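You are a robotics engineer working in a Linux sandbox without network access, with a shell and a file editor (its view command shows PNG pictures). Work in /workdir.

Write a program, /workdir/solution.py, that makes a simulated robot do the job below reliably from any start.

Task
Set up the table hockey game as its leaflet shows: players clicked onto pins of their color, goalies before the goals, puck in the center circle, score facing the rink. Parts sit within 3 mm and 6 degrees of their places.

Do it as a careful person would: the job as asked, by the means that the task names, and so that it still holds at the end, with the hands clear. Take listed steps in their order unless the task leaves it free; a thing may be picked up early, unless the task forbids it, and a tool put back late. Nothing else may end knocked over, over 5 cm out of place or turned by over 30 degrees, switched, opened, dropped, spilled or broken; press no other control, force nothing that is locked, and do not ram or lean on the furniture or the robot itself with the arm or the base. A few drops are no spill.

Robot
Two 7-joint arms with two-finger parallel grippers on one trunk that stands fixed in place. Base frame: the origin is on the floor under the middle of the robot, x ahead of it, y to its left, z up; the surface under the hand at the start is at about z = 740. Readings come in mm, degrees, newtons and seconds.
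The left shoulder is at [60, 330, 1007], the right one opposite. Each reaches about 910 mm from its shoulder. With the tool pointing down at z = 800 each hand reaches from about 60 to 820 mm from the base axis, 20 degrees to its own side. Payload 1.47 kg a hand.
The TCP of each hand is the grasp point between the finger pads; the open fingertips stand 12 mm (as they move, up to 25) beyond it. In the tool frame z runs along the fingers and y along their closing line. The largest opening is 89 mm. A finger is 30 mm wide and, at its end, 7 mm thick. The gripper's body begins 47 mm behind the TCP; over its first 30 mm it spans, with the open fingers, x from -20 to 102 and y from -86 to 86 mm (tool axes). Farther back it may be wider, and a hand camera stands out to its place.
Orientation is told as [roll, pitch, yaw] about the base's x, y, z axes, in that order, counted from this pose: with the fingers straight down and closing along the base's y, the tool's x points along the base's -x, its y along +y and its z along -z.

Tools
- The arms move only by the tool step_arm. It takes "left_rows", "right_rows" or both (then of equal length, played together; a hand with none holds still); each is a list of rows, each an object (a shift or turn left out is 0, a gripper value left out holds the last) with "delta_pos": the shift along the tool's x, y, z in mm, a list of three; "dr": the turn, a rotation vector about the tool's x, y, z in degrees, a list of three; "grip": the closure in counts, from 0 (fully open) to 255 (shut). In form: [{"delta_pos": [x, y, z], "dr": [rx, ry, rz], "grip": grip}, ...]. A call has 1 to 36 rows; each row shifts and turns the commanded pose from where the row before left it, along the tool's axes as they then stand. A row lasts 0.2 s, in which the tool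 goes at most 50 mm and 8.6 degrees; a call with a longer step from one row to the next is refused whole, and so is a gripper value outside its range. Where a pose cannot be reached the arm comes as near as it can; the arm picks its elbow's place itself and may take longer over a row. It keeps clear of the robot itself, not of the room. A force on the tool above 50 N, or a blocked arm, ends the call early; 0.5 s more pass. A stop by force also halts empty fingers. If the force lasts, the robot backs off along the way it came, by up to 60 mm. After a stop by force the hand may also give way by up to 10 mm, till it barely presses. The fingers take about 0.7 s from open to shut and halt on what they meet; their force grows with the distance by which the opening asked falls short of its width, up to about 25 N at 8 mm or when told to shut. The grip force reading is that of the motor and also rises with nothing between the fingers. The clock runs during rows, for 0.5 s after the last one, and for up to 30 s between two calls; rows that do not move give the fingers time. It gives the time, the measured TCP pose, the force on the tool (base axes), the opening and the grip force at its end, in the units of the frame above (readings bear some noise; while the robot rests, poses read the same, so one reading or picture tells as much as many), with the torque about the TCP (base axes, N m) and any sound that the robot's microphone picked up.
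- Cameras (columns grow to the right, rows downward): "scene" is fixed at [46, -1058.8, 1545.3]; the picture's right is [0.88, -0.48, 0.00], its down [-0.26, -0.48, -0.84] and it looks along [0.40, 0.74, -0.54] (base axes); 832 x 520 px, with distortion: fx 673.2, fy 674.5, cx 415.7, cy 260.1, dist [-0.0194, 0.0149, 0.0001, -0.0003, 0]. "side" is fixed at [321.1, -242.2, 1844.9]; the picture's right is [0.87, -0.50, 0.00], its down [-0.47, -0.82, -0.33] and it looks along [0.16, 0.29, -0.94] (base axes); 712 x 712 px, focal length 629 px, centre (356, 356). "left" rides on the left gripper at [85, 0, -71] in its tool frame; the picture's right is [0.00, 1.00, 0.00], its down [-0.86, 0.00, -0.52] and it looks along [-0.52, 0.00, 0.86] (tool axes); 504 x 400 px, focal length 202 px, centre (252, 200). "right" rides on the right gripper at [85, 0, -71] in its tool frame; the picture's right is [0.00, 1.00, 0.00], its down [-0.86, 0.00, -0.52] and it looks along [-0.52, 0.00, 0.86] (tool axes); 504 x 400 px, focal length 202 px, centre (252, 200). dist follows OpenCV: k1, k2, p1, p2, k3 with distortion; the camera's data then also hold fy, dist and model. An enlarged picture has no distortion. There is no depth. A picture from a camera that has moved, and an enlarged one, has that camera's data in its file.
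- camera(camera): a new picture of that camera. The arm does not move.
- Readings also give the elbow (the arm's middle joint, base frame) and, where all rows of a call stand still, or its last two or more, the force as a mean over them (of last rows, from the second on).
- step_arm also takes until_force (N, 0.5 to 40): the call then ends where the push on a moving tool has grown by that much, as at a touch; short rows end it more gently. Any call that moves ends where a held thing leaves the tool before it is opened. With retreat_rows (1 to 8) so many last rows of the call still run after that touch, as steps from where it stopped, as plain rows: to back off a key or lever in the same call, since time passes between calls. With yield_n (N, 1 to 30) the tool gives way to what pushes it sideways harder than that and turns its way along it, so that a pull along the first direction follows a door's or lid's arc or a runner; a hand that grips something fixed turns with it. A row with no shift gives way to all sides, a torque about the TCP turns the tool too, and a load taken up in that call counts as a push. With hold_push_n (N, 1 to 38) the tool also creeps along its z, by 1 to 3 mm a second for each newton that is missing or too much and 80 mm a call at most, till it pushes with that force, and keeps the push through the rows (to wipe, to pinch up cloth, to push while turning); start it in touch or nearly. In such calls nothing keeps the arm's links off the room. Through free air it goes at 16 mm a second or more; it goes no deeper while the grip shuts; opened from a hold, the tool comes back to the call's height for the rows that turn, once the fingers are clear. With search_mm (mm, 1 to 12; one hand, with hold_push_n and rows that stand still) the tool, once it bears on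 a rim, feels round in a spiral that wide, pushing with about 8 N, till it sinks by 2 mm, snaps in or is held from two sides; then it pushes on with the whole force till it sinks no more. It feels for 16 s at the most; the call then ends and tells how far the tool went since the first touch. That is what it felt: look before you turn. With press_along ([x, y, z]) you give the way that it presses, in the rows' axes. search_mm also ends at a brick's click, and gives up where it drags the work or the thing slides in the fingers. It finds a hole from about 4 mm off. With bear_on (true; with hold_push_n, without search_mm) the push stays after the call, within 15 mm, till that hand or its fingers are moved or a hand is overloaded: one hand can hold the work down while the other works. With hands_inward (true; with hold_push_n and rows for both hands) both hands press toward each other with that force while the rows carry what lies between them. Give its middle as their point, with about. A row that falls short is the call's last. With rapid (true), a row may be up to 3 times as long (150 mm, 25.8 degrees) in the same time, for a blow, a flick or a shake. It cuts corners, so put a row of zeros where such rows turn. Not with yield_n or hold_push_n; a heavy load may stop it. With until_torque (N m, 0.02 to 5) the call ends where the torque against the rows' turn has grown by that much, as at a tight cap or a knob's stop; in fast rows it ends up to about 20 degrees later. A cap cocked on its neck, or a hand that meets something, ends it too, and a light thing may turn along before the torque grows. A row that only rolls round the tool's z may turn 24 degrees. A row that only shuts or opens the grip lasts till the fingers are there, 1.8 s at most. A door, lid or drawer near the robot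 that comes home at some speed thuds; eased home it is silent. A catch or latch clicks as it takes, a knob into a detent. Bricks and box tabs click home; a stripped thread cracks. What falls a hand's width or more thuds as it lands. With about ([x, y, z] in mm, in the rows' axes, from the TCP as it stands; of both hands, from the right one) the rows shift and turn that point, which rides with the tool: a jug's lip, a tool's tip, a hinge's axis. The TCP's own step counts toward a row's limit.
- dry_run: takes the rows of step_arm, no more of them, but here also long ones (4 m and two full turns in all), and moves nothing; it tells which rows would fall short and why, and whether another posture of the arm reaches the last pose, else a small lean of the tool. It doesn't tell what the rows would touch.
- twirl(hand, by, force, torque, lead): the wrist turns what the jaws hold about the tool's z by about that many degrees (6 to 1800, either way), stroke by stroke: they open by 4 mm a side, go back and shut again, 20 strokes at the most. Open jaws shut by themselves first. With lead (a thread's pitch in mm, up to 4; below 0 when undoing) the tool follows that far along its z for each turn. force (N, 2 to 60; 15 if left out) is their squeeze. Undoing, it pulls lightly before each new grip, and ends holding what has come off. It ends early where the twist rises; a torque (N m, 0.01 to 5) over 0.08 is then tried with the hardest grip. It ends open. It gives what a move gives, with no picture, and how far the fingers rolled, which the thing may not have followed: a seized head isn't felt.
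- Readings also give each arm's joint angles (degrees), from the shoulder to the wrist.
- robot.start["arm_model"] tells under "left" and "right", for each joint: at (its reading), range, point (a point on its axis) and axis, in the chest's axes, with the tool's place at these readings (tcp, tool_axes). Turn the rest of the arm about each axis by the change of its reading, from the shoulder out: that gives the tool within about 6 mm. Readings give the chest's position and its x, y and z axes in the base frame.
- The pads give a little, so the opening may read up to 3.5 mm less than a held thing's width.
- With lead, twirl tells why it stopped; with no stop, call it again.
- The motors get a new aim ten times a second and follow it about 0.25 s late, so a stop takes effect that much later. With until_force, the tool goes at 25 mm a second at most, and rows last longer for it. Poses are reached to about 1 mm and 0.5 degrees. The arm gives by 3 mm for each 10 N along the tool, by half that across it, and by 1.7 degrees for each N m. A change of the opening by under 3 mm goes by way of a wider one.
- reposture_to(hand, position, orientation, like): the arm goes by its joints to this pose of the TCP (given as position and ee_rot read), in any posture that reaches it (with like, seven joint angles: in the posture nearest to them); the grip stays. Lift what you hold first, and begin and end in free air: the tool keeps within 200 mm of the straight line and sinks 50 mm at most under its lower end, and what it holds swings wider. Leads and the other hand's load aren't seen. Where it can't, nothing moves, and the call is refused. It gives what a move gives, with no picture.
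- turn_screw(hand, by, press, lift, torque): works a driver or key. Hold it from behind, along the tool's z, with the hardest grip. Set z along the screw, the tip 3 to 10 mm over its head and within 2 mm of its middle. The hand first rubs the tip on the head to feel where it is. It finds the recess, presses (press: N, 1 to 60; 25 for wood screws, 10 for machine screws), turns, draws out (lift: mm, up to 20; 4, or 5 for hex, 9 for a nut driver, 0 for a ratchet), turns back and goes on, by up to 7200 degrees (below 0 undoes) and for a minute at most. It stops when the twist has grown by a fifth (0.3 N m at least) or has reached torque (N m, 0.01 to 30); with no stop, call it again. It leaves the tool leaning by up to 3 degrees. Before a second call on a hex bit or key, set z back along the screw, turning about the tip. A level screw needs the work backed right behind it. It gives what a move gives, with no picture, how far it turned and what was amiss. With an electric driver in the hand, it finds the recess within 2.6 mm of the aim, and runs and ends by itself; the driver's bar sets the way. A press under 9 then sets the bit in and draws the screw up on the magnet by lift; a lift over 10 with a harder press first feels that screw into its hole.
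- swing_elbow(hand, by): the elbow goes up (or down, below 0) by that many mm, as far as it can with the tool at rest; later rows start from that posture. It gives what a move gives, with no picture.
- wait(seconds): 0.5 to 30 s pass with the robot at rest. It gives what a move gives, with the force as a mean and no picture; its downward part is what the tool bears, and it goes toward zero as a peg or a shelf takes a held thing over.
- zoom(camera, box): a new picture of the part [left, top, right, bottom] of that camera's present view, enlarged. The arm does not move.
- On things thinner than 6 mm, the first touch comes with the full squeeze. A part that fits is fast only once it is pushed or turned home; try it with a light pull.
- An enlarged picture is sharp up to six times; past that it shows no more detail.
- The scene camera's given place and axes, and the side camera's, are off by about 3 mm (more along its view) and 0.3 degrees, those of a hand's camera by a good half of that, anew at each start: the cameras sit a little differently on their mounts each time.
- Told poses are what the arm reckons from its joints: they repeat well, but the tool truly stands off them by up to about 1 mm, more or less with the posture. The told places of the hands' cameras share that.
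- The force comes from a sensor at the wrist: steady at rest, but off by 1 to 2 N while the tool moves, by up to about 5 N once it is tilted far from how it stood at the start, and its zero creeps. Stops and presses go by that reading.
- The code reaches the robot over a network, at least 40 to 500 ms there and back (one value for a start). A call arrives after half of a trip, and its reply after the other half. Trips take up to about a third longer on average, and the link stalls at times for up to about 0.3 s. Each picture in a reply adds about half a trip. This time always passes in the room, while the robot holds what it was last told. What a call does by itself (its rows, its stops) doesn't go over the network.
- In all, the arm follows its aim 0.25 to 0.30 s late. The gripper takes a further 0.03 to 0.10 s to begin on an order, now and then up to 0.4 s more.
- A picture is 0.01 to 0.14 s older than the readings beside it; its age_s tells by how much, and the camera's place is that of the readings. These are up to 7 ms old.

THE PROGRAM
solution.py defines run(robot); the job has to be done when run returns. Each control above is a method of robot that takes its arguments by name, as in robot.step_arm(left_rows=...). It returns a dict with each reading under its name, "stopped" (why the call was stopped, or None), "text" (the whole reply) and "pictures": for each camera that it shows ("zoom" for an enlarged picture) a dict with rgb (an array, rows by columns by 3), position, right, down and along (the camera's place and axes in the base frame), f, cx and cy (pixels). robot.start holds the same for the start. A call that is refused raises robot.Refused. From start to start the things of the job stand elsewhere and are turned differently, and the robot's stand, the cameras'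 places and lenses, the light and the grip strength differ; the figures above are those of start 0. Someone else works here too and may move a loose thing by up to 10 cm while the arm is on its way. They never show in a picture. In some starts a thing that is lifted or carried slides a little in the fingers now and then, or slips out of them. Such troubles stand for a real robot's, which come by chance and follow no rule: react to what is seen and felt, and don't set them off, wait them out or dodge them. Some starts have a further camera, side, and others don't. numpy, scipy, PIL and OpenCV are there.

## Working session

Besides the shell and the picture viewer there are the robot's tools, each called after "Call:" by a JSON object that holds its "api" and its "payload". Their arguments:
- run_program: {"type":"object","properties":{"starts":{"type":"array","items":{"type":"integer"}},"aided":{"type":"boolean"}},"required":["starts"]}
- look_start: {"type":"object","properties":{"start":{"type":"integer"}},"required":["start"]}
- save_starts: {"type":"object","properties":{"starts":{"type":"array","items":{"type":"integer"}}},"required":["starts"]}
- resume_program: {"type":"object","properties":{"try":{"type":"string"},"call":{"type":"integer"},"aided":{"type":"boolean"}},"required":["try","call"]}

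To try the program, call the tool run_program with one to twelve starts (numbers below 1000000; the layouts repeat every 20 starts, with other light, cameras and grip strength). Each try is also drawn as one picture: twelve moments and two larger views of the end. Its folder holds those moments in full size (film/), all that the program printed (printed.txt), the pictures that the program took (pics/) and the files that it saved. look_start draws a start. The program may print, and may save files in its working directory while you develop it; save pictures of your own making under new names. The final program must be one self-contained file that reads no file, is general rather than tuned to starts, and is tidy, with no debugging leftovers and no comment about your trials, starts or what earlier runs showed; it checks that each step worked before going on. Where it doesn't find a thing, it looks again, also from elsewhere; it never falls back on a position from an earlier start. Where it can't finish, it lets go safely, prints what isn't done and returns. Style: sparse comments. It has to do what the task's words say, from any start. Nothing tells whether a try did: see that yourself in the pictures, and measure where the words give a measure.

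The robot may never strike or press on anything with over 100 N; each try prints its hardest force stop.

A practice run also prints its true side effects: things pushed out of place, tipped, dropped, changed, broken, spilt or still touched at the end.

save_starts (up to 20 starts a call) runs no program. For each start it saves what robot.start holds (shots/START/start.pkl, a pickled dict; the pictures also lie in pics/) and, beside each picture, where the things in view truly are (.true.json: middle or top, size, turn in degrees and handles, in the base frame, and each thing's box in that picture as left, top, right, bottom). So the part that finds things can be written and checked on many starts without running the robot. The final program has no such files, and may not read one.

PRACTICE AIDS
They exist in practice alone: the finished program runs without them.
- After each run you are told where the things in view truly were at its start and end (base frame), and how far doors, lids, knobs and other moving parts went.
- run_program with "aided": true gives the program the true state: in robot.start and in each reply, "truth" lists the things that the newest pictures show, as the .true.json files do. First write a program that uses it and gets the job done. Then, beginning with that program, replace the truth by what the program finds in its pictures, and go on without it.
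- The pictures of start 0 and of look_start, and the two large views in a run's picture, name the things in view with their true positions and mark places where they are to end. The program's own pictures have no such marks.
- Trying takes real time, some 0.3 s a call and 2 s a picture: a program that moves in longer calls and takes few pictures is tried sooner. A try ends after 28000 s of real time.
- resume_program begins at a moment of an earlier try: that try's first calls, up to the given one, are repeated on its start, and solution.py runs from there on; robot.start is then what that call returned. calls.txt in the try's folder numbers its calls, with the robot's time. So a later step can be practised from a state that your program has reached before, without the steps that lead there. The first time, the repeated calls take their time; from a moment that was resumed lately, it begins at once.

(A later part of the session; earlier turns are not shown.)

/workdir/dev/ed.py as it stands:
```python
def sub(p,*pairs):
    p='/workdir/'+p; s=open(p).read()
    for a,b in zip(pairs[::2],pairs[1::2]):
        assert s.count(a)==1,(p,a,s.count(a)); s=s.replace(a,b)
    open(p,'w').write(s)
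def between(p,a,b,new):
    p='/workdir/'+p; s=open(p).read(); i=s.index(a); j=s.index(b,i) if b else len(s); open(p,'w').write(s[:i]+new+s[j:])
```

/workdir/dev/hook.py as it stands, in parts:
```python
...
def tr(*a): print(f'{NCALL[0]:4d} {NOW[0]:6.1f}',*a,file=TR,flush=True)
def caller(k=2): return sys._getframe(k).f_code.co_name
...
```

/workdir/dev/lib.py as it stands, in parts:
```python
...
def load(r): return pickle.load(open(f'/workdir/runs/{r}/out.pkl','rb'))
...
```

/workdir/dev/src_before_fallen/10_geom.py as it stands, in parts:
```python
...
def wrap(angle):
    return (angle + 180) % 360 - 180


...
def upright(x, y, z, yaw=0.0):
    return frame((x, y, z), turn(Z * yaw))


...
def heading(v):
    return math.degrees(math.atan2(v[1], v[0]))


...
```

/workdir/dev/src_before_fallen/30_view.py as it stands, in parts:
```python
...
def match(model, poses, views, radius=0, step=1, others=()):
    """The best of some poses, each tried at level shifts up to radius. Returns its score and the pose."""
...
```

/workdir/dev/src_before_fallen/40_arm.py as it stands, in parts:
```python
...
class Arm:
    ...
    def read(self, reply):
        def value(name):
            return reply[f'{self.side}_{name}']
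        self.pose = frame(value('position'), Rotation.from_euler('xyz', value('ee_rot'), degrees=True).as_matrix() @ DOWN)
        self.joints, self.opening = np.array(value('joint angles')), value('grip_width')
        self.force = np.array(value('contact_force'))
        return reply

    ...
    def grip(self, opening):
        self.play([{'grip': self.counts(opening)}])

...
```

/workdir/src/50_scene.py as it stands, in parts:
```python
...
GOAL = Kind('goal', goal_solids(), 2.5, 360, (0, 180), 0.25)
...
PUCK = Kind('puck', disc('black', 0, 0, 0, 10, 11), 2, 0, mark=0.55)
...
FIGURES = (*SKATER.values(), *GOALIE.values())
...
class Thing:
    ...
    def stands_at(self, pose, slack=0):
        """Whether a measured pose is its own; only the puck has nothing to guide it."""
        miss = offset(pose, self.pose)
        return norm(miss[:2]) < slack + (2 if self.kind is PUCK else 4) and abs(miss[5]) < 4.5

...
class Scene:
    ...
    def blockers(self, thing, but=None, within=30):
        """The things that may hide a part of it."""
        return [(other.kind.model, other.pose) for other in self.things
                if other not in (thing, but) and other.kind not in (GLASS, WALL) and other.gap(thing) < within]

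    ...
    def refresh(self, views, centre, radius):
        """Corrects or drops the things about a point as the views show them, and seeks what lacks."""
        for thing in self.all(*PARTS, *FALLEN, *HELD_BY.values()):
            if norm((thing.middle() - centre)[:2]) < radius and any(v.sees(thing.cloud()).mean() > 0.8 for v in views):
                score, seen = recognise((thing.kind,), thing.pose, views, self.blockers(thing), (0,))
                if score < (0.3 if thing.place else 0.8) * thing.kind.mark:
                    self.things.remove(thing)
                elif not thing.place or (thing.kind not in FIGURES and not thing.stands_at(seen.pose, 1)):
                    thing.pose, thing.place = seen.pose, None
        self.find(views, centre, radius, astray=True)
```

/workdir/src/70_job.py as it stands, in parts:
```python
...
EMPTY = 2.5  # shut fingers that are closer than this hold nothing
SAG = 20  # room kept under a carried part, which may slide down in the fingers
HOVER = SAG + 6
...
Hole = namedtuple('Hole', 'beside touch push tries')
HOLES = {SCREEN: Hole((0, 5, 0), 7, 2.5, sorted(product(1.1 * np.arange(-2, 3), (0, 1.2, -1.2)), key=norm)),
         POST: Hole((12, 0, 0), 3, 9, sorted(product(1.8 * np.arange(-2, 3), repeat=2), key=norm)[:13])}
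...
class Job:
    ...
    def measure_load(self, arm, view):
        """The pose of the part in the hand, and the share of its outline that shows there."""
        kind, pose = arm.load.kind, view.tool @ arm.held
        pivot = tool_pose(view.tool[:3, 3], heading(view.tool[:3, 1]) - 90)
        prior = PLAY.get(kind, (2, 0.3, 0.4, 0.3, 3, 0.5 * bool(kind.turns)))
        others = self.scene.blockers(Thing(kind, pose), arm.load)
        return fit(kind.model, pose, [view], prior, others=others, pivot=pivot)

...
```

View /workdir/runs/026_start71/film.png

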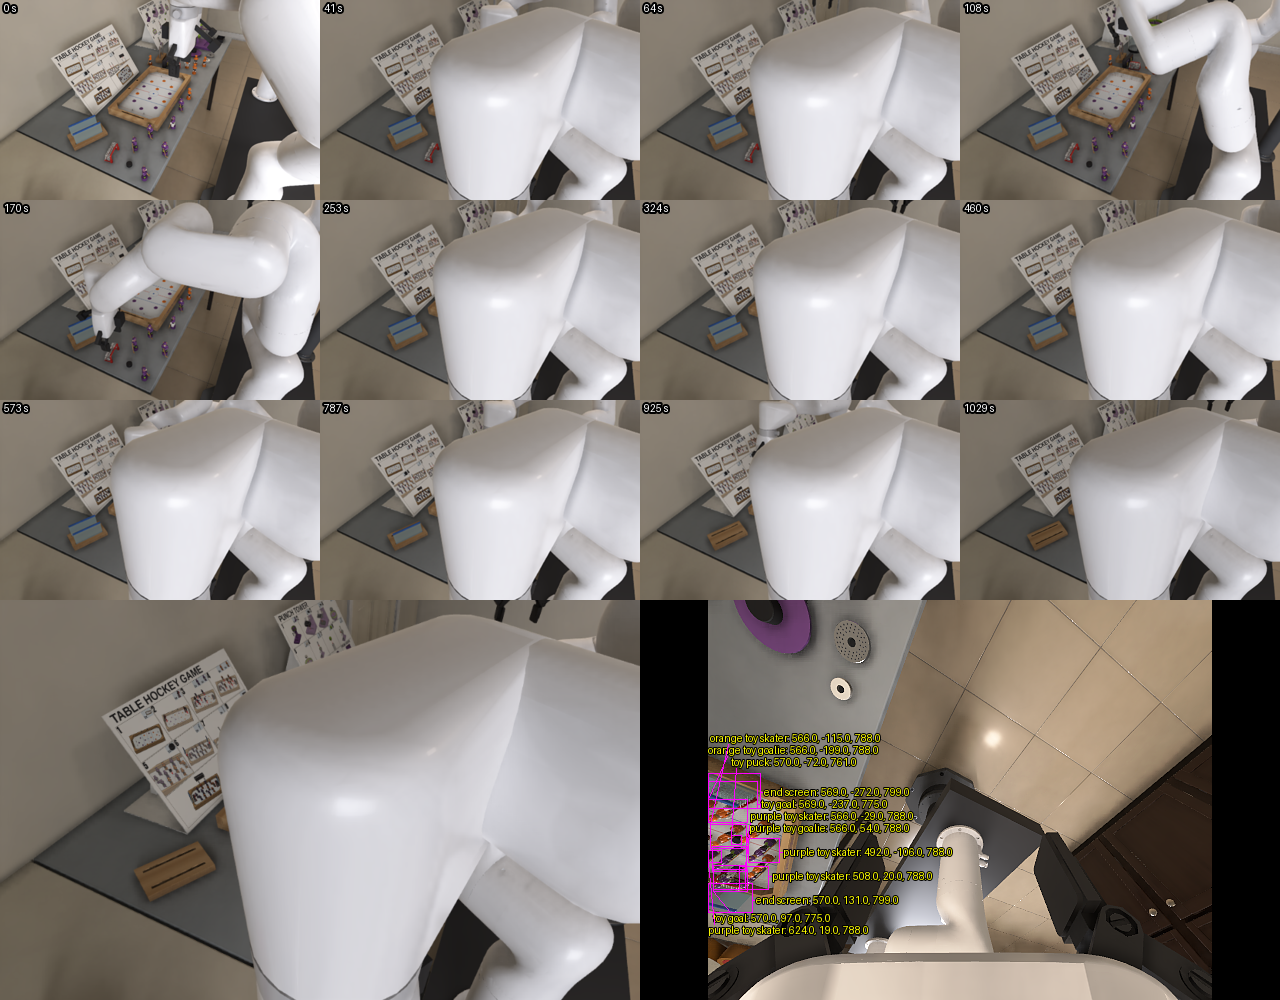

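```bash
cd /workdir; export OMP_NUM_THREADS=1 OPENBLAS_NUM_THREADS=1
cat > dev/y1.py <<'E'
"""in-hand yaw of figures against the final error"""
import re,sys,glob,pickle,numpy as np
rows=[]
for r in sys.argv[1:]:
    try: o=pickle.load(open(f'/workdir/runs/{r}/out.pkl','rb'))
    except Exception: continue
    cur=None
    for l in open(f'/workdir/runs/{r}/trace.txt'):
        t=l[12:].strip(); n=int(l[:4])
        num=lambda s:[float(x) for x in s[s.index('[')+1:s.index(']')].split()]
        if t.startswith('MOVE'):
            m=re.match(r'MOVE (.*) (left|right) cost (\S+).* to (\[.*?\]) yaw (\S+).*depth (\S+).*spin (\S+) tilt (\S+) w (\S+)',t)
            cur=dict(r=r,kind=m[1],side=m[2],to=num(m[4]),yaw=float(m[5]),spin=float(m[7]),tilt=float(m[8]),gw=float(m[9])) if m and ('skater' in m[1] or 'goalie' in m[1]) and m[6]=='8' else None
        elif cur is None: continue
        elif t.startswith('width'): cur['w0']=float(t.split()[1])
        elif t.startswith('fit measure_load'): cur['H']=num(t)[5]
        elif t.startswith('seat'): cur['w']=float(t.split()[-1])
        elif t.startswith('fit verify'):
            cur['V']=num(t)[5]; cur['T']=np.nan
            for k,_,T in o['truth']:
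                if k>=n:
                    c=[x for x in T if np.hypot(*(np.array(x['centre'][:2])-cur['to'][:2]))<9 and 'toy' in x['name'] and x['centre'][2]<795]
                    if c: cur['T']=(c[0]['yaw']+90+180)%360-180
                    break
            rows.append(cur); cur=None
pickle.dump(rows,open('/workdir/dev/y1.pkl','wb'))
print(len(rows))
E
python3 dev/y1.py $(cd runs; ls -d 02[2-6]_*)
python3 - <<'E'
import pickle,numpy as np
R=pickle.load(open('/workdir/dev/y1.pkl','rb'))
for r in R: r['off']=(r['spin']-90+45)%90-45
def st(a): a=np.array(a,float); a=a[np.isfinite(a)]; return f'{len(a):3d} {a.mean():5.2f}±{a.std():4.2f} [{a.min():.1f},{a.max():.1f}]' if len(a) else '-'
for kind in sorted({r['kind'] for r in R}):
  for sp in (90,-90):
    S=[r for r in R if r['kind']==kind and r['off']==0 and abs((r['spin']-sp+180)%360-180)<1]
    if S: print(kind,sp,'H',st([r['H'] for r in S]),'T',st([r['T'] for r in S]),'H-T',st([r['H']-r['T'] for r in S]),'V-T',st([r['V']-r['T'] for r in S]))
for r in R:
    if r['off'] or r['w']>24.6 or abs(r['H']-r['T'])>2.5: print(r['r'],r['kind'],r['spin'],r['tilt'],r['gw'],r.get('w0'),r['w'],'H',r['H'],'V',r['V'],'T',round(r['T'],1))
E
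```

```text
407
orange goalie 90 H   6  0.62±0.23 [0.3,1.0] T   6  1.17±0.37 [1.0,2.0] H-T   6 -0.55±0.40 [-1.3,0.0] V-T   6 -1.05±0.32 [-1.6,-0.7]
orange goalie -90 H  29  1.98±1.63 [-3.0,6.3] T  29  1.86±1.57 [-3.0,6.0] H-T  29  0.11±0.55 [-0.8,1.6] V-T  29 -0.60±0.59 [-1.6,0.7]
orange skater 90 H  81  0.90±0.64 [-0.8,2.7] T  12  1.00±0.00 [1.0,1.0] H-T  12 -0.36±0.70 [-1.8,0.6] V-T  12 -1.24±0.24 [-1.8,-0.9]
orange skater -90 H  84  2.04±1.33 [-0.5,7.1] T  24  2.58±1.93 [0.0,7.0] H-T  24 -0.25±0.57 [-1.9,0.6] V-T  24 -0.67±0.53 [-2.1,0.4]
purple goalie 90 H  26  0.62±0.72 [-0.6,2.5] T  26  0.81±0.62 [0.0,2.0] H-T  26 -0.19±0.61 [-1.3,1.4] V-T  26 -0.79±0.45 [-2.1,-0.1]
purple goalie -90 H   7  2.86±0.35 [2.4,3.4] T   7  2.71±0.45 [2.0,3.0] H-T   7  0.14±0.35 [-0.4,0.6] V-T   7 -0.37±0.35 [-0.7,0.2]
purple skater 90 H 109  0.78±0.46 [-0.2,2.0] T 109  0.88±0.40 [0.0,2.0] H-T 109 -0.10±0.47 [-1.8,0.9] V-T 109 -1.20±0.38 [-2.8,-0.2]
purple skater -90 H  57  0.15±1.57 [-3.9,2.6] T  57  0.35±1.56 [-4.0,3.0] H-T  57 -0.21±0.66 [-1.9,1.3] V-T  57 -0.17±0.40 [-1.2,0.8]
022_start32 orange skater -60.0 0.0 24.1 27.5 27.5 H -4.2 V -1.4 T nan
022_start39 orange skater -75.0 0.0 26.2 26.4 25.9 H 0.1 V 3.2 T nan
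026_start60 purple skater -75.0 20.0 26.2 26.5 26.5 H -1.2 V 0.1 T 1.0
026_start63 purple skater -75.0 30.0 26.2 26.4 24.0 H -20.8 V -3.8 T -4.0
026_start63 orange skater 75.0 0.0 26.2 26.8 24.0 H 17.2 V 0.2 T nan
026_start64 purple skater -240.0 30.0 24.1 27.7 27.7 H -0.4 V -0.3 T 1.0
026_start72 purple skater -255.0 0.0 26.2 26.5 26.1 H -1.0 V 0.3 T 2.0
026_start72 orange skater -60.0 0.0 24.1 27.7 27.7 H -2.9 V -2.2 T nan
```

```bash
cd /workdir; export OMP_NUM_THREADS=1 OPENBLAS_NUM_THREADS=1
cat > dev/y2.py <<'E'
"""puck accuracy"""
import re,sys,glob,pickle,numpy as np
np.set_printoptions(precision=1,suppress=True)
for r in sys.argv[1:]:
    try: o=pickle.load(open(f'/workdir/runs/{r}/out.pkl','rb'))
    except Exception: continue
    cur=None
    for l in open(f'/workdir/runs/{r}/trace.txt'):
        t=l[12:].strip(); n=int(l[:4])
        num=lambda s:np.array([float(x) for x in s[s.index('[')+1:s.index(']')].split()])
        if t.startswith('MOVE'):
            m=re.match(r'MOVE (.*) (left|right) cost (\S+).* to (\[.*?\]) yaw (\S+).*depth (\S+).*grip (\[.*?\]) spin (\S+) tilt (\S+) w (\S+)',t)
            cur=dict(side=m[2],to=num(m[4]),yaw=float(m[5])+float(m[8]),tilt=float(m[9]),R=[]) if m and m[1]=='puck' else None
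        elif cur is None: continue
        elif t.startswith('fit measure_load'): cur['H']=num(t)
        elif t.startswith('fit measure_rink'):
            cur['R'].append(num(t)[:2])
            if 'V' in cur:
                T=[x for k,_,T in o['truth'] if k>=n for x in T if 'puck' in x['name']]
                if T:
                    c=np.array(T[0]['centre'][:2]); true=np.round((cur['to'][:2]-(20,30))/50)*50+(20,30); e=c-true
                    a=np.radians(cur['yaw']); loc=lambda v:np.array([[np.cos(a),np.sin(a)],[-np.sin(a),np.cos(a)]])@v
                    R=cur['R']; seen=cur['V']-R[-1]
                    print(r,cur['side'][0],f"yaw {cur['yaw']%360:3.0f} t{cur['tilt']:.0f} H",cur['H'][[0,1,2,4]],'R',R[-2],'seen',seen,'true',e,'| local seen',loc(seen),'true',loc(e))
                cur=None
        elif t.startswith('fit verify'): cur['V']=num(t)[:2]
E
python3 dev/y2.py $(cd runs; ls -d 02[1-6]_*)
```

```text
021_start33 l yaw  60 t0 H [-1.9  1.4  0.7  7.4] R [ 0.3 -0.5] seen [ 1.4 -0.9] true [ 1. -1.] | local seen [-0.1 -1.7] true [-0.4 -1.4]
021_start35 l yaw  60 t10 H [-0.3 -0.   0.9 -1.9] R [0.4 0.2] seen [ 0.7 -1.1] true [ 0. -2.] | local seen [-0.6 -1.2] true [-1.7 -1. ]
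022_start25 l yaw  60 t0 H [-1.7 -0.1  0.9  2.8] R [-0.8  0.2] seen [-0.7 -0.9] true [-1. -2.] | local seen [-1.1  0.2] true [-2.2 -0.1]
022_start27 l yaw  60 t0 H [-1.9  0.4  0.7  4.4] R [ 0.3 -0.9] seen [-0.6 -1.6] true [-1. -2.] | local seen [-1.7 -0.3] true [-2.2 -0.1]
022_start31 l yaw  60 t0 H [-1.5 -0.1  0.9  2.8] R [0.4 0. ] seen [-0.3 -1.5] true [-1. -2.] | local seen [-1.5 -0.5] true [-2.2 -0.1]
022_start32 l yaw  60 t0 H [-2.8  0.3  0.8  4. ] R [-1.   0.8] seen [ 0.4 -0.4] true [ 0. -1.] | local seen [-0.1 -0.5] true [-0.9 -0.5]
022_start37 l yaw  60 t0 H [-2.5  0.4  0.7  4.2] R [2.1 0.5] seen [0.3 0.2] true [-1. -2.] | local seen [ 0.3 -0.2] true [-2.2 -0.1]
022_start39 r yaw 120 t0 H [-1.8 -0.9  0.2  2.3] R [-1.   0.6] seen [ 0.  -1.8] true [-4. -3.] | local seen [-1.6  0.9] true [-0.6  5. ]
022_start48 r yaw 120 t10 H [-0.2  0.2  0.9  0.3] R [-2.2 -0.7] seen [ 0.7 -0.2] true [-1. -1.] | local seen [-0.5 -0.5] true [-0.4  1.4]
022_start54 r yaw 270 t0 H [ 0.8 -0.7  0.4  0.7] R [-0.7 -0.5] seen [ 1.1 -2.7] true [ 0. -3.] | local seen [2.7 1.1] true [3. 0.]
022_start54 r yaw 270 t0 H [ 0.3 -0.3  0.3  0.6] R [-0.5 -0.2] seen [-1.2  0.3] true [-2.  0.] | local seen [-0.3 -1.2] true [ 0. -2.]
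022_start56 l yaw 270 t0 H [-1.5  0.5  0.1 -1. ] R [ 0.5 -0.4] seen [-0.9  0. ] true [-1.  0.] | local seen [-0.  -0.9] true [-0. -1.]
024_start27 l yaw  60 t0 H [-2.7  0.4  0.8  4.8] R [ 0.3 -1. ] seen [-0.7 -0.5] true [-1. -1.] | local seen [-0.8  0.4] true [-1.4  0.4]
024_start37 l yaw  60 t0 H [-2.2  0.6  0.8  6. ] R [1.3 0.1] seen [ 0.9 -0.8] true [ 0. -1.] | local seen [-0.3 -1.2] true [-0.9 -0.5]
024_start38 r yaw  60 t0 H [-2.4  0.3  0.7  3.5] R [ 1.2 -0.9] seen [-0.1 -1.1] true [-2. -1.] | local seen [-1.  -0.5] true [-1.9  1.2]
024_start39 r yaw  61 t0 H [-2.5  0.4  0.4  2.3] R [1.2 0.6] seen [ 0.2 -1.4] true [-4. -1.] | local seen [-1.1 -0.9] true [-2.8  3. ]
024_start41 l yaw  60 t0 H [-2.5 -0.1  1.1  3.9] R [ 0.2 -0.6] seen [ 0.1 -0.8] true [-1. -2.] | local seen [-0.6 -0.5] true [-2.2 -0.1]
024_start49 r yaw  90 t0 H [-0.7  0.8  0.5  0.6] R [-0.9  0. ] seen [ 0.4 -0.3] true [-1. -1.] | local seen [-0.3 -0.4] true [-1.  1.]
024_start53 l yaw  90 t0 H [-2.  -0.   1.1  2.7] R [-1.2  0.4] seen [ 0.1 -0.9] true [-1. -1.] | local seen [-0.9 -0.1] true [-1.  1.]
024_start54 r yaw 270 t0 H [-1.9 -0.8  0.7  5.6] R [-0.4 -0.2] seen [1.3 0.3] true [ 0. -1.] | local seen [-0.3  1.3] true [1. 0.]
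024_start56 r yaw 270 t0 H [-1.9 -0.8  0.7  4.4] R [-0.4 -0. ] seen [ 0.9 -0.1] true [-1. -1.] | local seen [0.1 0.9] true [ 1. -1.]
025_start37 l yaw  60 t0 H [-3.6  0.7  0.6  3.7] R [1.5 0.4] seen [ 0.1 -1.5] true [-1. -2.] | local seen [-1.3 -0.8] true [-2.2 -0.1]
025_start41 l yaw  90 t0 H [-1.1  0.4  0.7  3.3] R [-1.1 -0.4] seen [0.5 0. ] true [-1.  0.] | local seen [ 0.  -0.5] true [-0.  1.]
025_start55 l yaw  60 t10 H [-1.6  0.   0.9  0.1] R [-0.8 -0.2] seen [-0.8 -0.3] true [-2. -1.] | local seen [-0.7  0.5] true [-1.9  1.2]
025_start56 r yaw 270 t0 H [-3.6 -0.5  0.7  3.7] R [ 0.2 -0.1] seen [1.3 1.3] true [-1.  0.] | local seen [-1.3  1.3] true [-0. -1.]
025_start57 l yaw  60 t0 H [-2.2  0.3  0.7  4. ] R [0.8 0.6] seen [ 0.3 -0.2] true [ 0. -1.] | local seen [-0.  -0.4] true [-0.9 -0.5]
026_start60 l yaw 300 t0 H [-2.2  0.3  0.7  3.8] R [ 2.3 -0.1] seen [ 0.  -0.4] true [0. 0.] | local seen [ 0.3 -0.2] true [0. 0.]
026_start62 l yaw  60 t0 H [-2.6  0.5  0.3  1.3] R [0.6 0.8] seen [-0.5 -1.8] true [ 0. -2.] | local seen [-1.8 -0.5] true [-1.7 -1. ]
026_start63 l yaw  60 t10 H [-0.7  0.4  0.9  1.4] R [ 0.1 -0.2] seen [ 0.3 -0.9] true [ 0. -1.] | local seen [-0.6 -0.7] true [-0.9 -0.5]
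026_start64 r yaw 270 t0 H [-1.4 -0.8  0.7  4.3] R [0.3 0.1] seen [0.2 0.7] true [-1.  0.] | local seen [-0.7  0.2] true [ 0. -1.]
026_start65 l yaw  60 t0 H [-1.7 -0.2  0.8  3.8] R [-0.8 -0.9] seen [-1.  -1.1] true [-1. -2.] | local seen [-1.5  0.3] true [-2.2 -0.1]
026_start66 l yaw  60 t0 H [-3.4  0.1  1.   5. ] R [0.  0.3] seen [-0.4 -0.2] true [-1. -1.] | local seen [-0.4  0.2] true [-1.4  0.4]
026_start68 r yaw 120 t10 H [-1.  -0.4  0.6  1. ] R [-0.6 -0.3] seen [ 0.1 -0. ] true [0. 0.] | local seen [-0.1 -0.1] true [0. 0.]
026_start70 l yaw  90 t10 H [-0.4 -0.   0.3 -1.2] R [ 1.2 -1.1] seen [ 0.9 -0.8] true [ 0. -1.] | local seen [-0.8 -0.9] true [-1.  0.]
026_start71 l yaw  60 t0 H [-2.3 -0.   1.1  3.7] R [ 0.2 -0.6] seen [-0.1 -1. ] true [ 0. -2.] | local seen [-0.9 -0.4] true [-1.7 -1. ]
026_start72 l yaw  60 t0 H [-2.5 -0.2  0.9  3.9] R [1.  0.2] seen [-0.9 -0.4] true [-1. -1.] | local seen [-0.8  0.6] true [-1.4  0.4]
```

```bash
cd /workdir; export OMP_NUM_THREADS=1 OPENBLAS_NUM_THREADS=1
python3 - <<'E'
import re
s=open('dev/y2.py').read()
s=s.replace("true=np.round((cur['to'][:2]-(20,30))/50)*50+(20,30); e=c-true","true=centre(o,n,cur['to'][:2]); e=c-true")
s=s.replace("for r in sys.argv[1:]:","""def centre(o,n,c0):
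    P={}
    for k,_,T in o['truth']:
        if k>=n:
            for x in T:
                p=np.array(x['centre']); d=p[:2]-c0
                if 'toy goal' == x['name'] and p[2]>770: P['g',d[1]>0]=p[:2]-(0,167*np.sign(d[1]))
                if 'screen' in x['name'] and abs(p[2]-799)<2 and abs(d[0])<5: P['s',d[1]>0]=p[:2]-(0,201.4*np.sign(d[1]))
                if 'post' in x['name'] and abs(p[2]-810)<2 and abs(d[0]-116)<5: P['p',d[1]>0]=p[:2]-(116,40*np.sign(d[1]))
    return np.mean(list(P.values()),0)
for r in sys.argv[1:]:""",1)
open('dev/y2.py','w').write(s)
E
python3 dev/y2.py $(cd runs; ls -d 02[1-6]_*)
```

```text
021_start33 l yaw  60 t0 H [-1.9  1.4  0.7  7.4] R [ 0.3 -0.5] seen [ 1.4 -0.9] true [ 1.8 -1. ] | local seen [-0.1 -1.7] true [ 0.1 -2.1]
021_start35 l yaw  60 t10 H [-0.3 -0.   0.9 -1.9] R [0.4 0.2] seen [ 0.7 -1.1] true [ 0.7 -1.8] | local seen [-0.6 -1.2] true [-1.3 -1.5]
022_start25 l yaw  60 t0 H [-1.7 -0.1  0.9  2.8] R [-0.8  0.2] seen [-0.7 -0.9] true [-0.7 -1.8] | local seen [-1.1  0.2] true [-1.9 -0.3]
022_start27 l yaw  60 t0 H [-1.9  0.4  0.7  4.4] R [ 0.3 -0.9] seen [-0.6 -1.6] true [-3.2 16.9] | local seen [-1.7 -0.3] true [13.  11.2]
022_start31 l yaw  60 t0 H [-1.5 -0.1  0.9  2.8] R [0.4 0. ] seen [-0.3 -1.5] true [ 0.2 -1.7] | local seen [-1.5 -0.5] true [-1.4 -1. ]
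022_start32 l yaw  60 t0 H [-2.8  0.3  0.8  4. ] R [-1.   0.8] seen [ 0.4 -0.4] true [ 0.2 -0.7] | local seen [-0.1 -0.5] true [-0.5 -0.5]
022_start37 l yaw  60 t0 H [-2.5  0.4  0.7  4.2] R [2.1 0.5] seen [0.3 0.2] true [ 0.5 -0.5] | local seen [ 0.3 -0.2] true [-0.2 -0.7]
022_start39 r yaw 120 t0 H [-1.8 -0.9  0.2  2.3] R [-1.   0.6] seen [ 0.  -1.8] true [-0.2 -2.5] | local seen [-1.6  0.9] true [-2.1  1.4]
022_start48 r yaw 120 t10 H [-0.2  0.2  0.9  0.3] R [-2.2 -0.7] seen [ 0.7 -0.2] true [-0.5 -0.3] | local seen [-0.5 -0.5] true [-0.   0.6]
022_start54 r yaw 270 t0 H [ 0.8 -0.7  0.4  0.7] R [-0.7 -0.5] seen [ 1.1 -2.7] true [ 0.8 -2.5] | local seen [2.7 1.1] true [2.5 0.8]
022_start54 r yaw 270 t0 H [ 0.3 -0.3  0.3  0.6] R [-0.5 -0.2] seen [-1.2  0.3] true [-1.2  0.5] | local seen [-0.3 -1.2] true [-0.5 -1.2]
022_start56 l yaw 270 t0 H [-1.5  0.5  0.1 -1. ] R [ 0.5 -0.4] seen [-0.9  0. ] true [-1.6 -0.1] | local seen [-0.  -0.9] true [ 0.1 -1.6]
024_start27 l yaw  60 t0 H [-2.7  0.4  0.8  4.8] R [ 0.3 -1. ] seen [-0.7 -0.5] true [-0.7 -1. ] | local seen [-0.8  0.4] true [-1.2  0.1]
024_start37 l yaw  60 t0 H [-2.2  0.6  0.8  6. ] R [1.3 0.1] seen [ 0.9 -0.8] true [0.6 3. ] | local seen [-0.3 -1.2] true [2.9 1. ]
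024_start38 r yaw  60 t0 H [-2.4  0.3  0.7  3.5] R [ 1.2 -0.9] seen [-0.1 -1.1] true [-1.  -1.2] | local seen [-1.  -0.5] true [-1.5  0.3]
024_start39 r yaw  61 t0 H [-2.5  0.4  0.4  2.3] R [1.2 0.6] seen [ 0.2 -1.4] true [ 0.3 -2. ] | local seen [-1.1 -0.9] true [-1.6 -1.3]
024_start41 l yaw  60 t0 H [-2.5 -0.1  1.1  3.9] R [ 0.2 -0.6] seen [ 0.1 -0.8] true [ 0.2 -1.7] | local seen [-0.6 -0.5] true [-1.4 -1. ]
024_start49 r yaw  90 t0 H [-0.7  0.8  0.5  0.6] R [-0.9  0. ] seen [ 0.4 -0.3] true [ 0. -1.] | local seen [-0.3 -0.4] true [-1.  0.]
024_start53 l yaw  90 t0 H [-2.  -0.   1.1  2.7] R [-1.2  0.4] seen [ 0.1 -0.9] true [-0.2 -0.5] | local seen [-0.9 -0.1] true [-0.5  0.2]
024_start54 r yaw 270 t0 H [-1.9 -0.8  0.7  5.6] R [-0.4 -0.2] seen [1.3 0.3] true [ 0.8 -0.3] | local seen [-0.3  1.3] true [0.3 0.8]
024_start56 r yaw 270 t0 H [-1.9 -0.8  0.7  4.4] R [-0.4 -0. ] seen [ 0.9 -0.1] true [ 0.5 -0.5] | local seen [0.1 0.9] true [0.5 0.5]
025_start37 l yaw  60 t0 H [-3.6  0.7  0.6  3.7] R [1.5 0.4] seen [ 0.1 -1.5] true [ 0.  -1.7] | local seen [-1.3 -0.8] true [-1.4 -0.8]
025_start41 l yaw  90 t0 H [-1.1  0.4  0.7  3.3] R [-1.1 -0.4] seen [0.5 0. ] true [0.2 0.5] | local seen [ 0.  -0.5] true [ 0.5 -0.2]
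025_start55 l yaw  60 t10 H [-1.6  0.   0.9  0.1] R [-0.8 -0.2] seen [-0.8 -0.3] true [-0.8 -0.5] | local seen [-0.7  0.5] true [-0.9  0.5]
025_start56 r yaw 270 t0 H [-3.6 -0.5  0.7  3.7] R [ 0.2 -0.1] seen [1.3 1.3] true [0.3 0.3] | local seen [-1.3  1.3] true [-0.3  0.3]
025_start57 l yaw  60 t0 H [-2.2  0.3  0.7  4. ] R [0.8 0.6] seen [ 0.3 -0.2] true [ 1.  -0.7] | local seen [-0.  -0.4] true [-0.1 -1.2]
026_start60 l yaw 300 t0 H [-2.2  0.3  0.7  3.8] R [ 2.3 -0.1] seen [ 0.  -0.4] true [0.3 0. ] | local seen [ 0.3 -0.2] true [0.2 0.3]
026_start62 l yaw  60 t0 H [-2.6  0.5  0.3  1.3] R [0.6 0.8] seen [-0.5 -1.8] true [ 0.3 -2. ] | local seen [-1.8 -0.5] true [-1.6 -1.3]
026_start63 l yaw  60 t10 H [-0.7  0.4  0.9  1.4] R [ 0.1 -0.2] seen [ 0.3 -0.9] true [ 0.3 -0.8] | local seen [-0.6 -0.7] true [-0.6 -0.7]
026_start64 r yaw 270 t0 H [-1.4 -0.8  0.7  4.3] R [0.3 0.1] seen [0.2 0.7] true [0.2 0.3] | local seen [-0.7  0.2] true [-0.3  0.2]
026_start65 l yaw  60 t0 H [-1.7 -0.2  0.8  3.8] R [-0.8 -0.9] seen [-1.  -1.1] true [-0.7 -2.2] | local seen [-1.5  0.3] true [-2.2 -0.5]
026_start66 l yaw  60 t0 H [-3.4  0.1  1.   5. ] R [0.  0.3] seen [-0.4 -0.2] true [-0.5 -1. ] | local seen [-0.4  0.2] true [-1.1 -0.1]
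026_start68 r yaw 120 t10 H [-1.  -0.4  0.6  1. ] R [-0.6 -0.3] seen [ 0.1 -0. ] true [0. 0.] | local seen [-0.1 -0.1] true [0. 0.]
026_start70 l yaw  90 t10 H [-0.4 -0.   0.3 -1.2] R [ 1.2 -1.1] seen [ 0.9 -0.8] true [ 0.  -1.2] | local seen [-0.8 -0.9] true [-1.2  0. ]
026_start71 l yaw  60 t0 H [-2.3 -0.   1.1  3.7] R [ 0.2 -0.6] seen [-0.1 -1. ] true [ 0.3 -1.8] | local seen [-0.9 -0.4] true [-1.4 -1.2]
026_start72 l yaw  60 t0 H [-2.5 -0.2  0.9  3.9] R [1.  0.2] seen [-0.9 -0.4] true [-0.8 -0.8] | local seen [-0.8  0.6] true [-1.1  0.3]
```

```bash
cd /workdir; export OMP_NUM_THREADS=1 OPENBLAS_NUM_THREADS=1
python3 - <<'E'
exec(open('/workdir/dev/ed.py').read())
p='src/70_job.py'
sub(p,"""        others = self.scene.blockers(Thing(kind, pose), arm.load)
""","""        if kind in FIGURES and abs(arm.opening - ELBOWS) < 1:
            askew = wrap(2 * (heading(view.tool[:3, 1]) - heading(pose[:3, 0]))) / 2
            pose, prior = pose @ upright(0, 0, 0, askew), (*prior[:5], 0.1)
        others = self.scene.blockers(Thing(kind, pose), arm.load)
""")
sub(p,"""SAG = 20 ""","""ELBOWS = 23.8  # the opening at which both elbows of a figure lie flat on the pads, and so set it square
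SAG = 20 """)
sub(p,"sorted(product(1.1 * np.arange(-2, 3), (0, 1.2, -1.2)), key=norm))","[(x, y) for y, x in product((0, 1.2, -1.2), (0, -1.1, 1.1, -2.2, 2.2))])")
p='src/50_scene.py'
sub(p,"(2 if self.kind is PUCK else 4) and abs(miss[5]) < 4.5","(1.7 if self.kind is PUCK else 4) and abs(miss[5]) < 4")
sub(p,"not thing.stands_at(seen.pose, 1))","not thing.stands_at(seen.pose, 1.3))")
E
cat > dev/drop2.py <<'E'
_rise=Job.rise; DROPS={'goal':1,'figure':4}
def rise(self,arm,by,speed=120,**o):
    if caller()=='take' and arm.load:
        k='goal' if arm.load.kind is GOAL else 'figure' if arm.load.kind in FIGURES else None
        c=self.scene.rink.pose[:2,3]
        if DROPS.get(k) and (k!='goal' or round((c.sum()-50)/50)%2):
            DROPS[k]-=1; h=(45,35,45,25)[DROPS[k]]; tr('SETBACK FORCED DROP',arm.load.kind.name,h)
            _rise(self,arm,h,60); arm.grip(arm.opening+14); _rise(self,arm,40,60); arm.grip(0); return True
    return _rise(self,arm,by,speed,**o)
Job.rise=rise
E
python3 - <<'E'
import pickle
R=pickle.load(open('/workdir/dev/y1.pkl','rb'))
from collections import Counter
print(sorted(Counter(r['w'] for r in R if (r['spin']-90+45)%90-45==0).items()))
E
grep -h "^.\{12\}  seat" runs/02[56]_*/trace.txt | grep -E " 5\.[0-9]$" | awk '{print $4,$5,$6,$7,$8}' | tr '\n' ';'; python3 dev/build.py dev/hook.py dev/drop2.py
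```

```text
[(23.5, 48), (23.6, 66), (23.7, 47), (23.8, 8), (23.9, 58), (24.0, 132), (24.1, 33), (24.2, 7)]
True [-0.8 -0.2 -0.2] 5.6;True [ 0.4 -0.6 0.3];True [-2. 0.9 0.2] 5.5;False [ 2.1 -1. 17.9];False [ 2.2 -0.9 17.7];True [-0.8 -0.2 -0.2] 5.5;True [ 0.5 -0.8 0.3];True [0.7 0.5 0.5] 5.6;True [ 0.5 0.7 -0.6];True [-1.2 0.2 0.1] 5.8;True [-0.3 -0.3 0.1] 5.7;True [-0.3 0.2 -0.2] 5.7;True [-1.1 -0.2 -0.2] 5.6;True [-2. -0.3 -0.2] 5.6;True [-1.8 -0.1 0.2] 5.6;True [0.1 0.8 0.4] 5.6;True [ 2. 0.2 -0.3];True [-0.2 -0.2 -0.1] 5.6;True [-0.2 0.1 -0.1] 5.6;True [ 1. -0.1 0.5];True [ 0.2 -0.4 0.4];True [0. 0.2 0.2] 5.6;True [-1.4 0.8 0.5] 5.6;True [-2.1 -0.5 -0.1] 5.6;True [ 1.8 0.2 -0.6];True [-0. 0.1 0.5] 5.5;True [ 1.4 0.3 -0.4];True [ 1.7 -0.4 -0.3];False [ 3. -1.2 18.;True [ 0. -0.2 0.1];True [-0.9 -0.3 0.5] 5.7;True [-0.2 0.8 0.3] 5.5;True [-1.1 -0.1 0.4] 5.5;True [-1.6 -0.1 -0.2] 5.5;True [-0.8 -0. -0.2] 5.5;1650 lines
```

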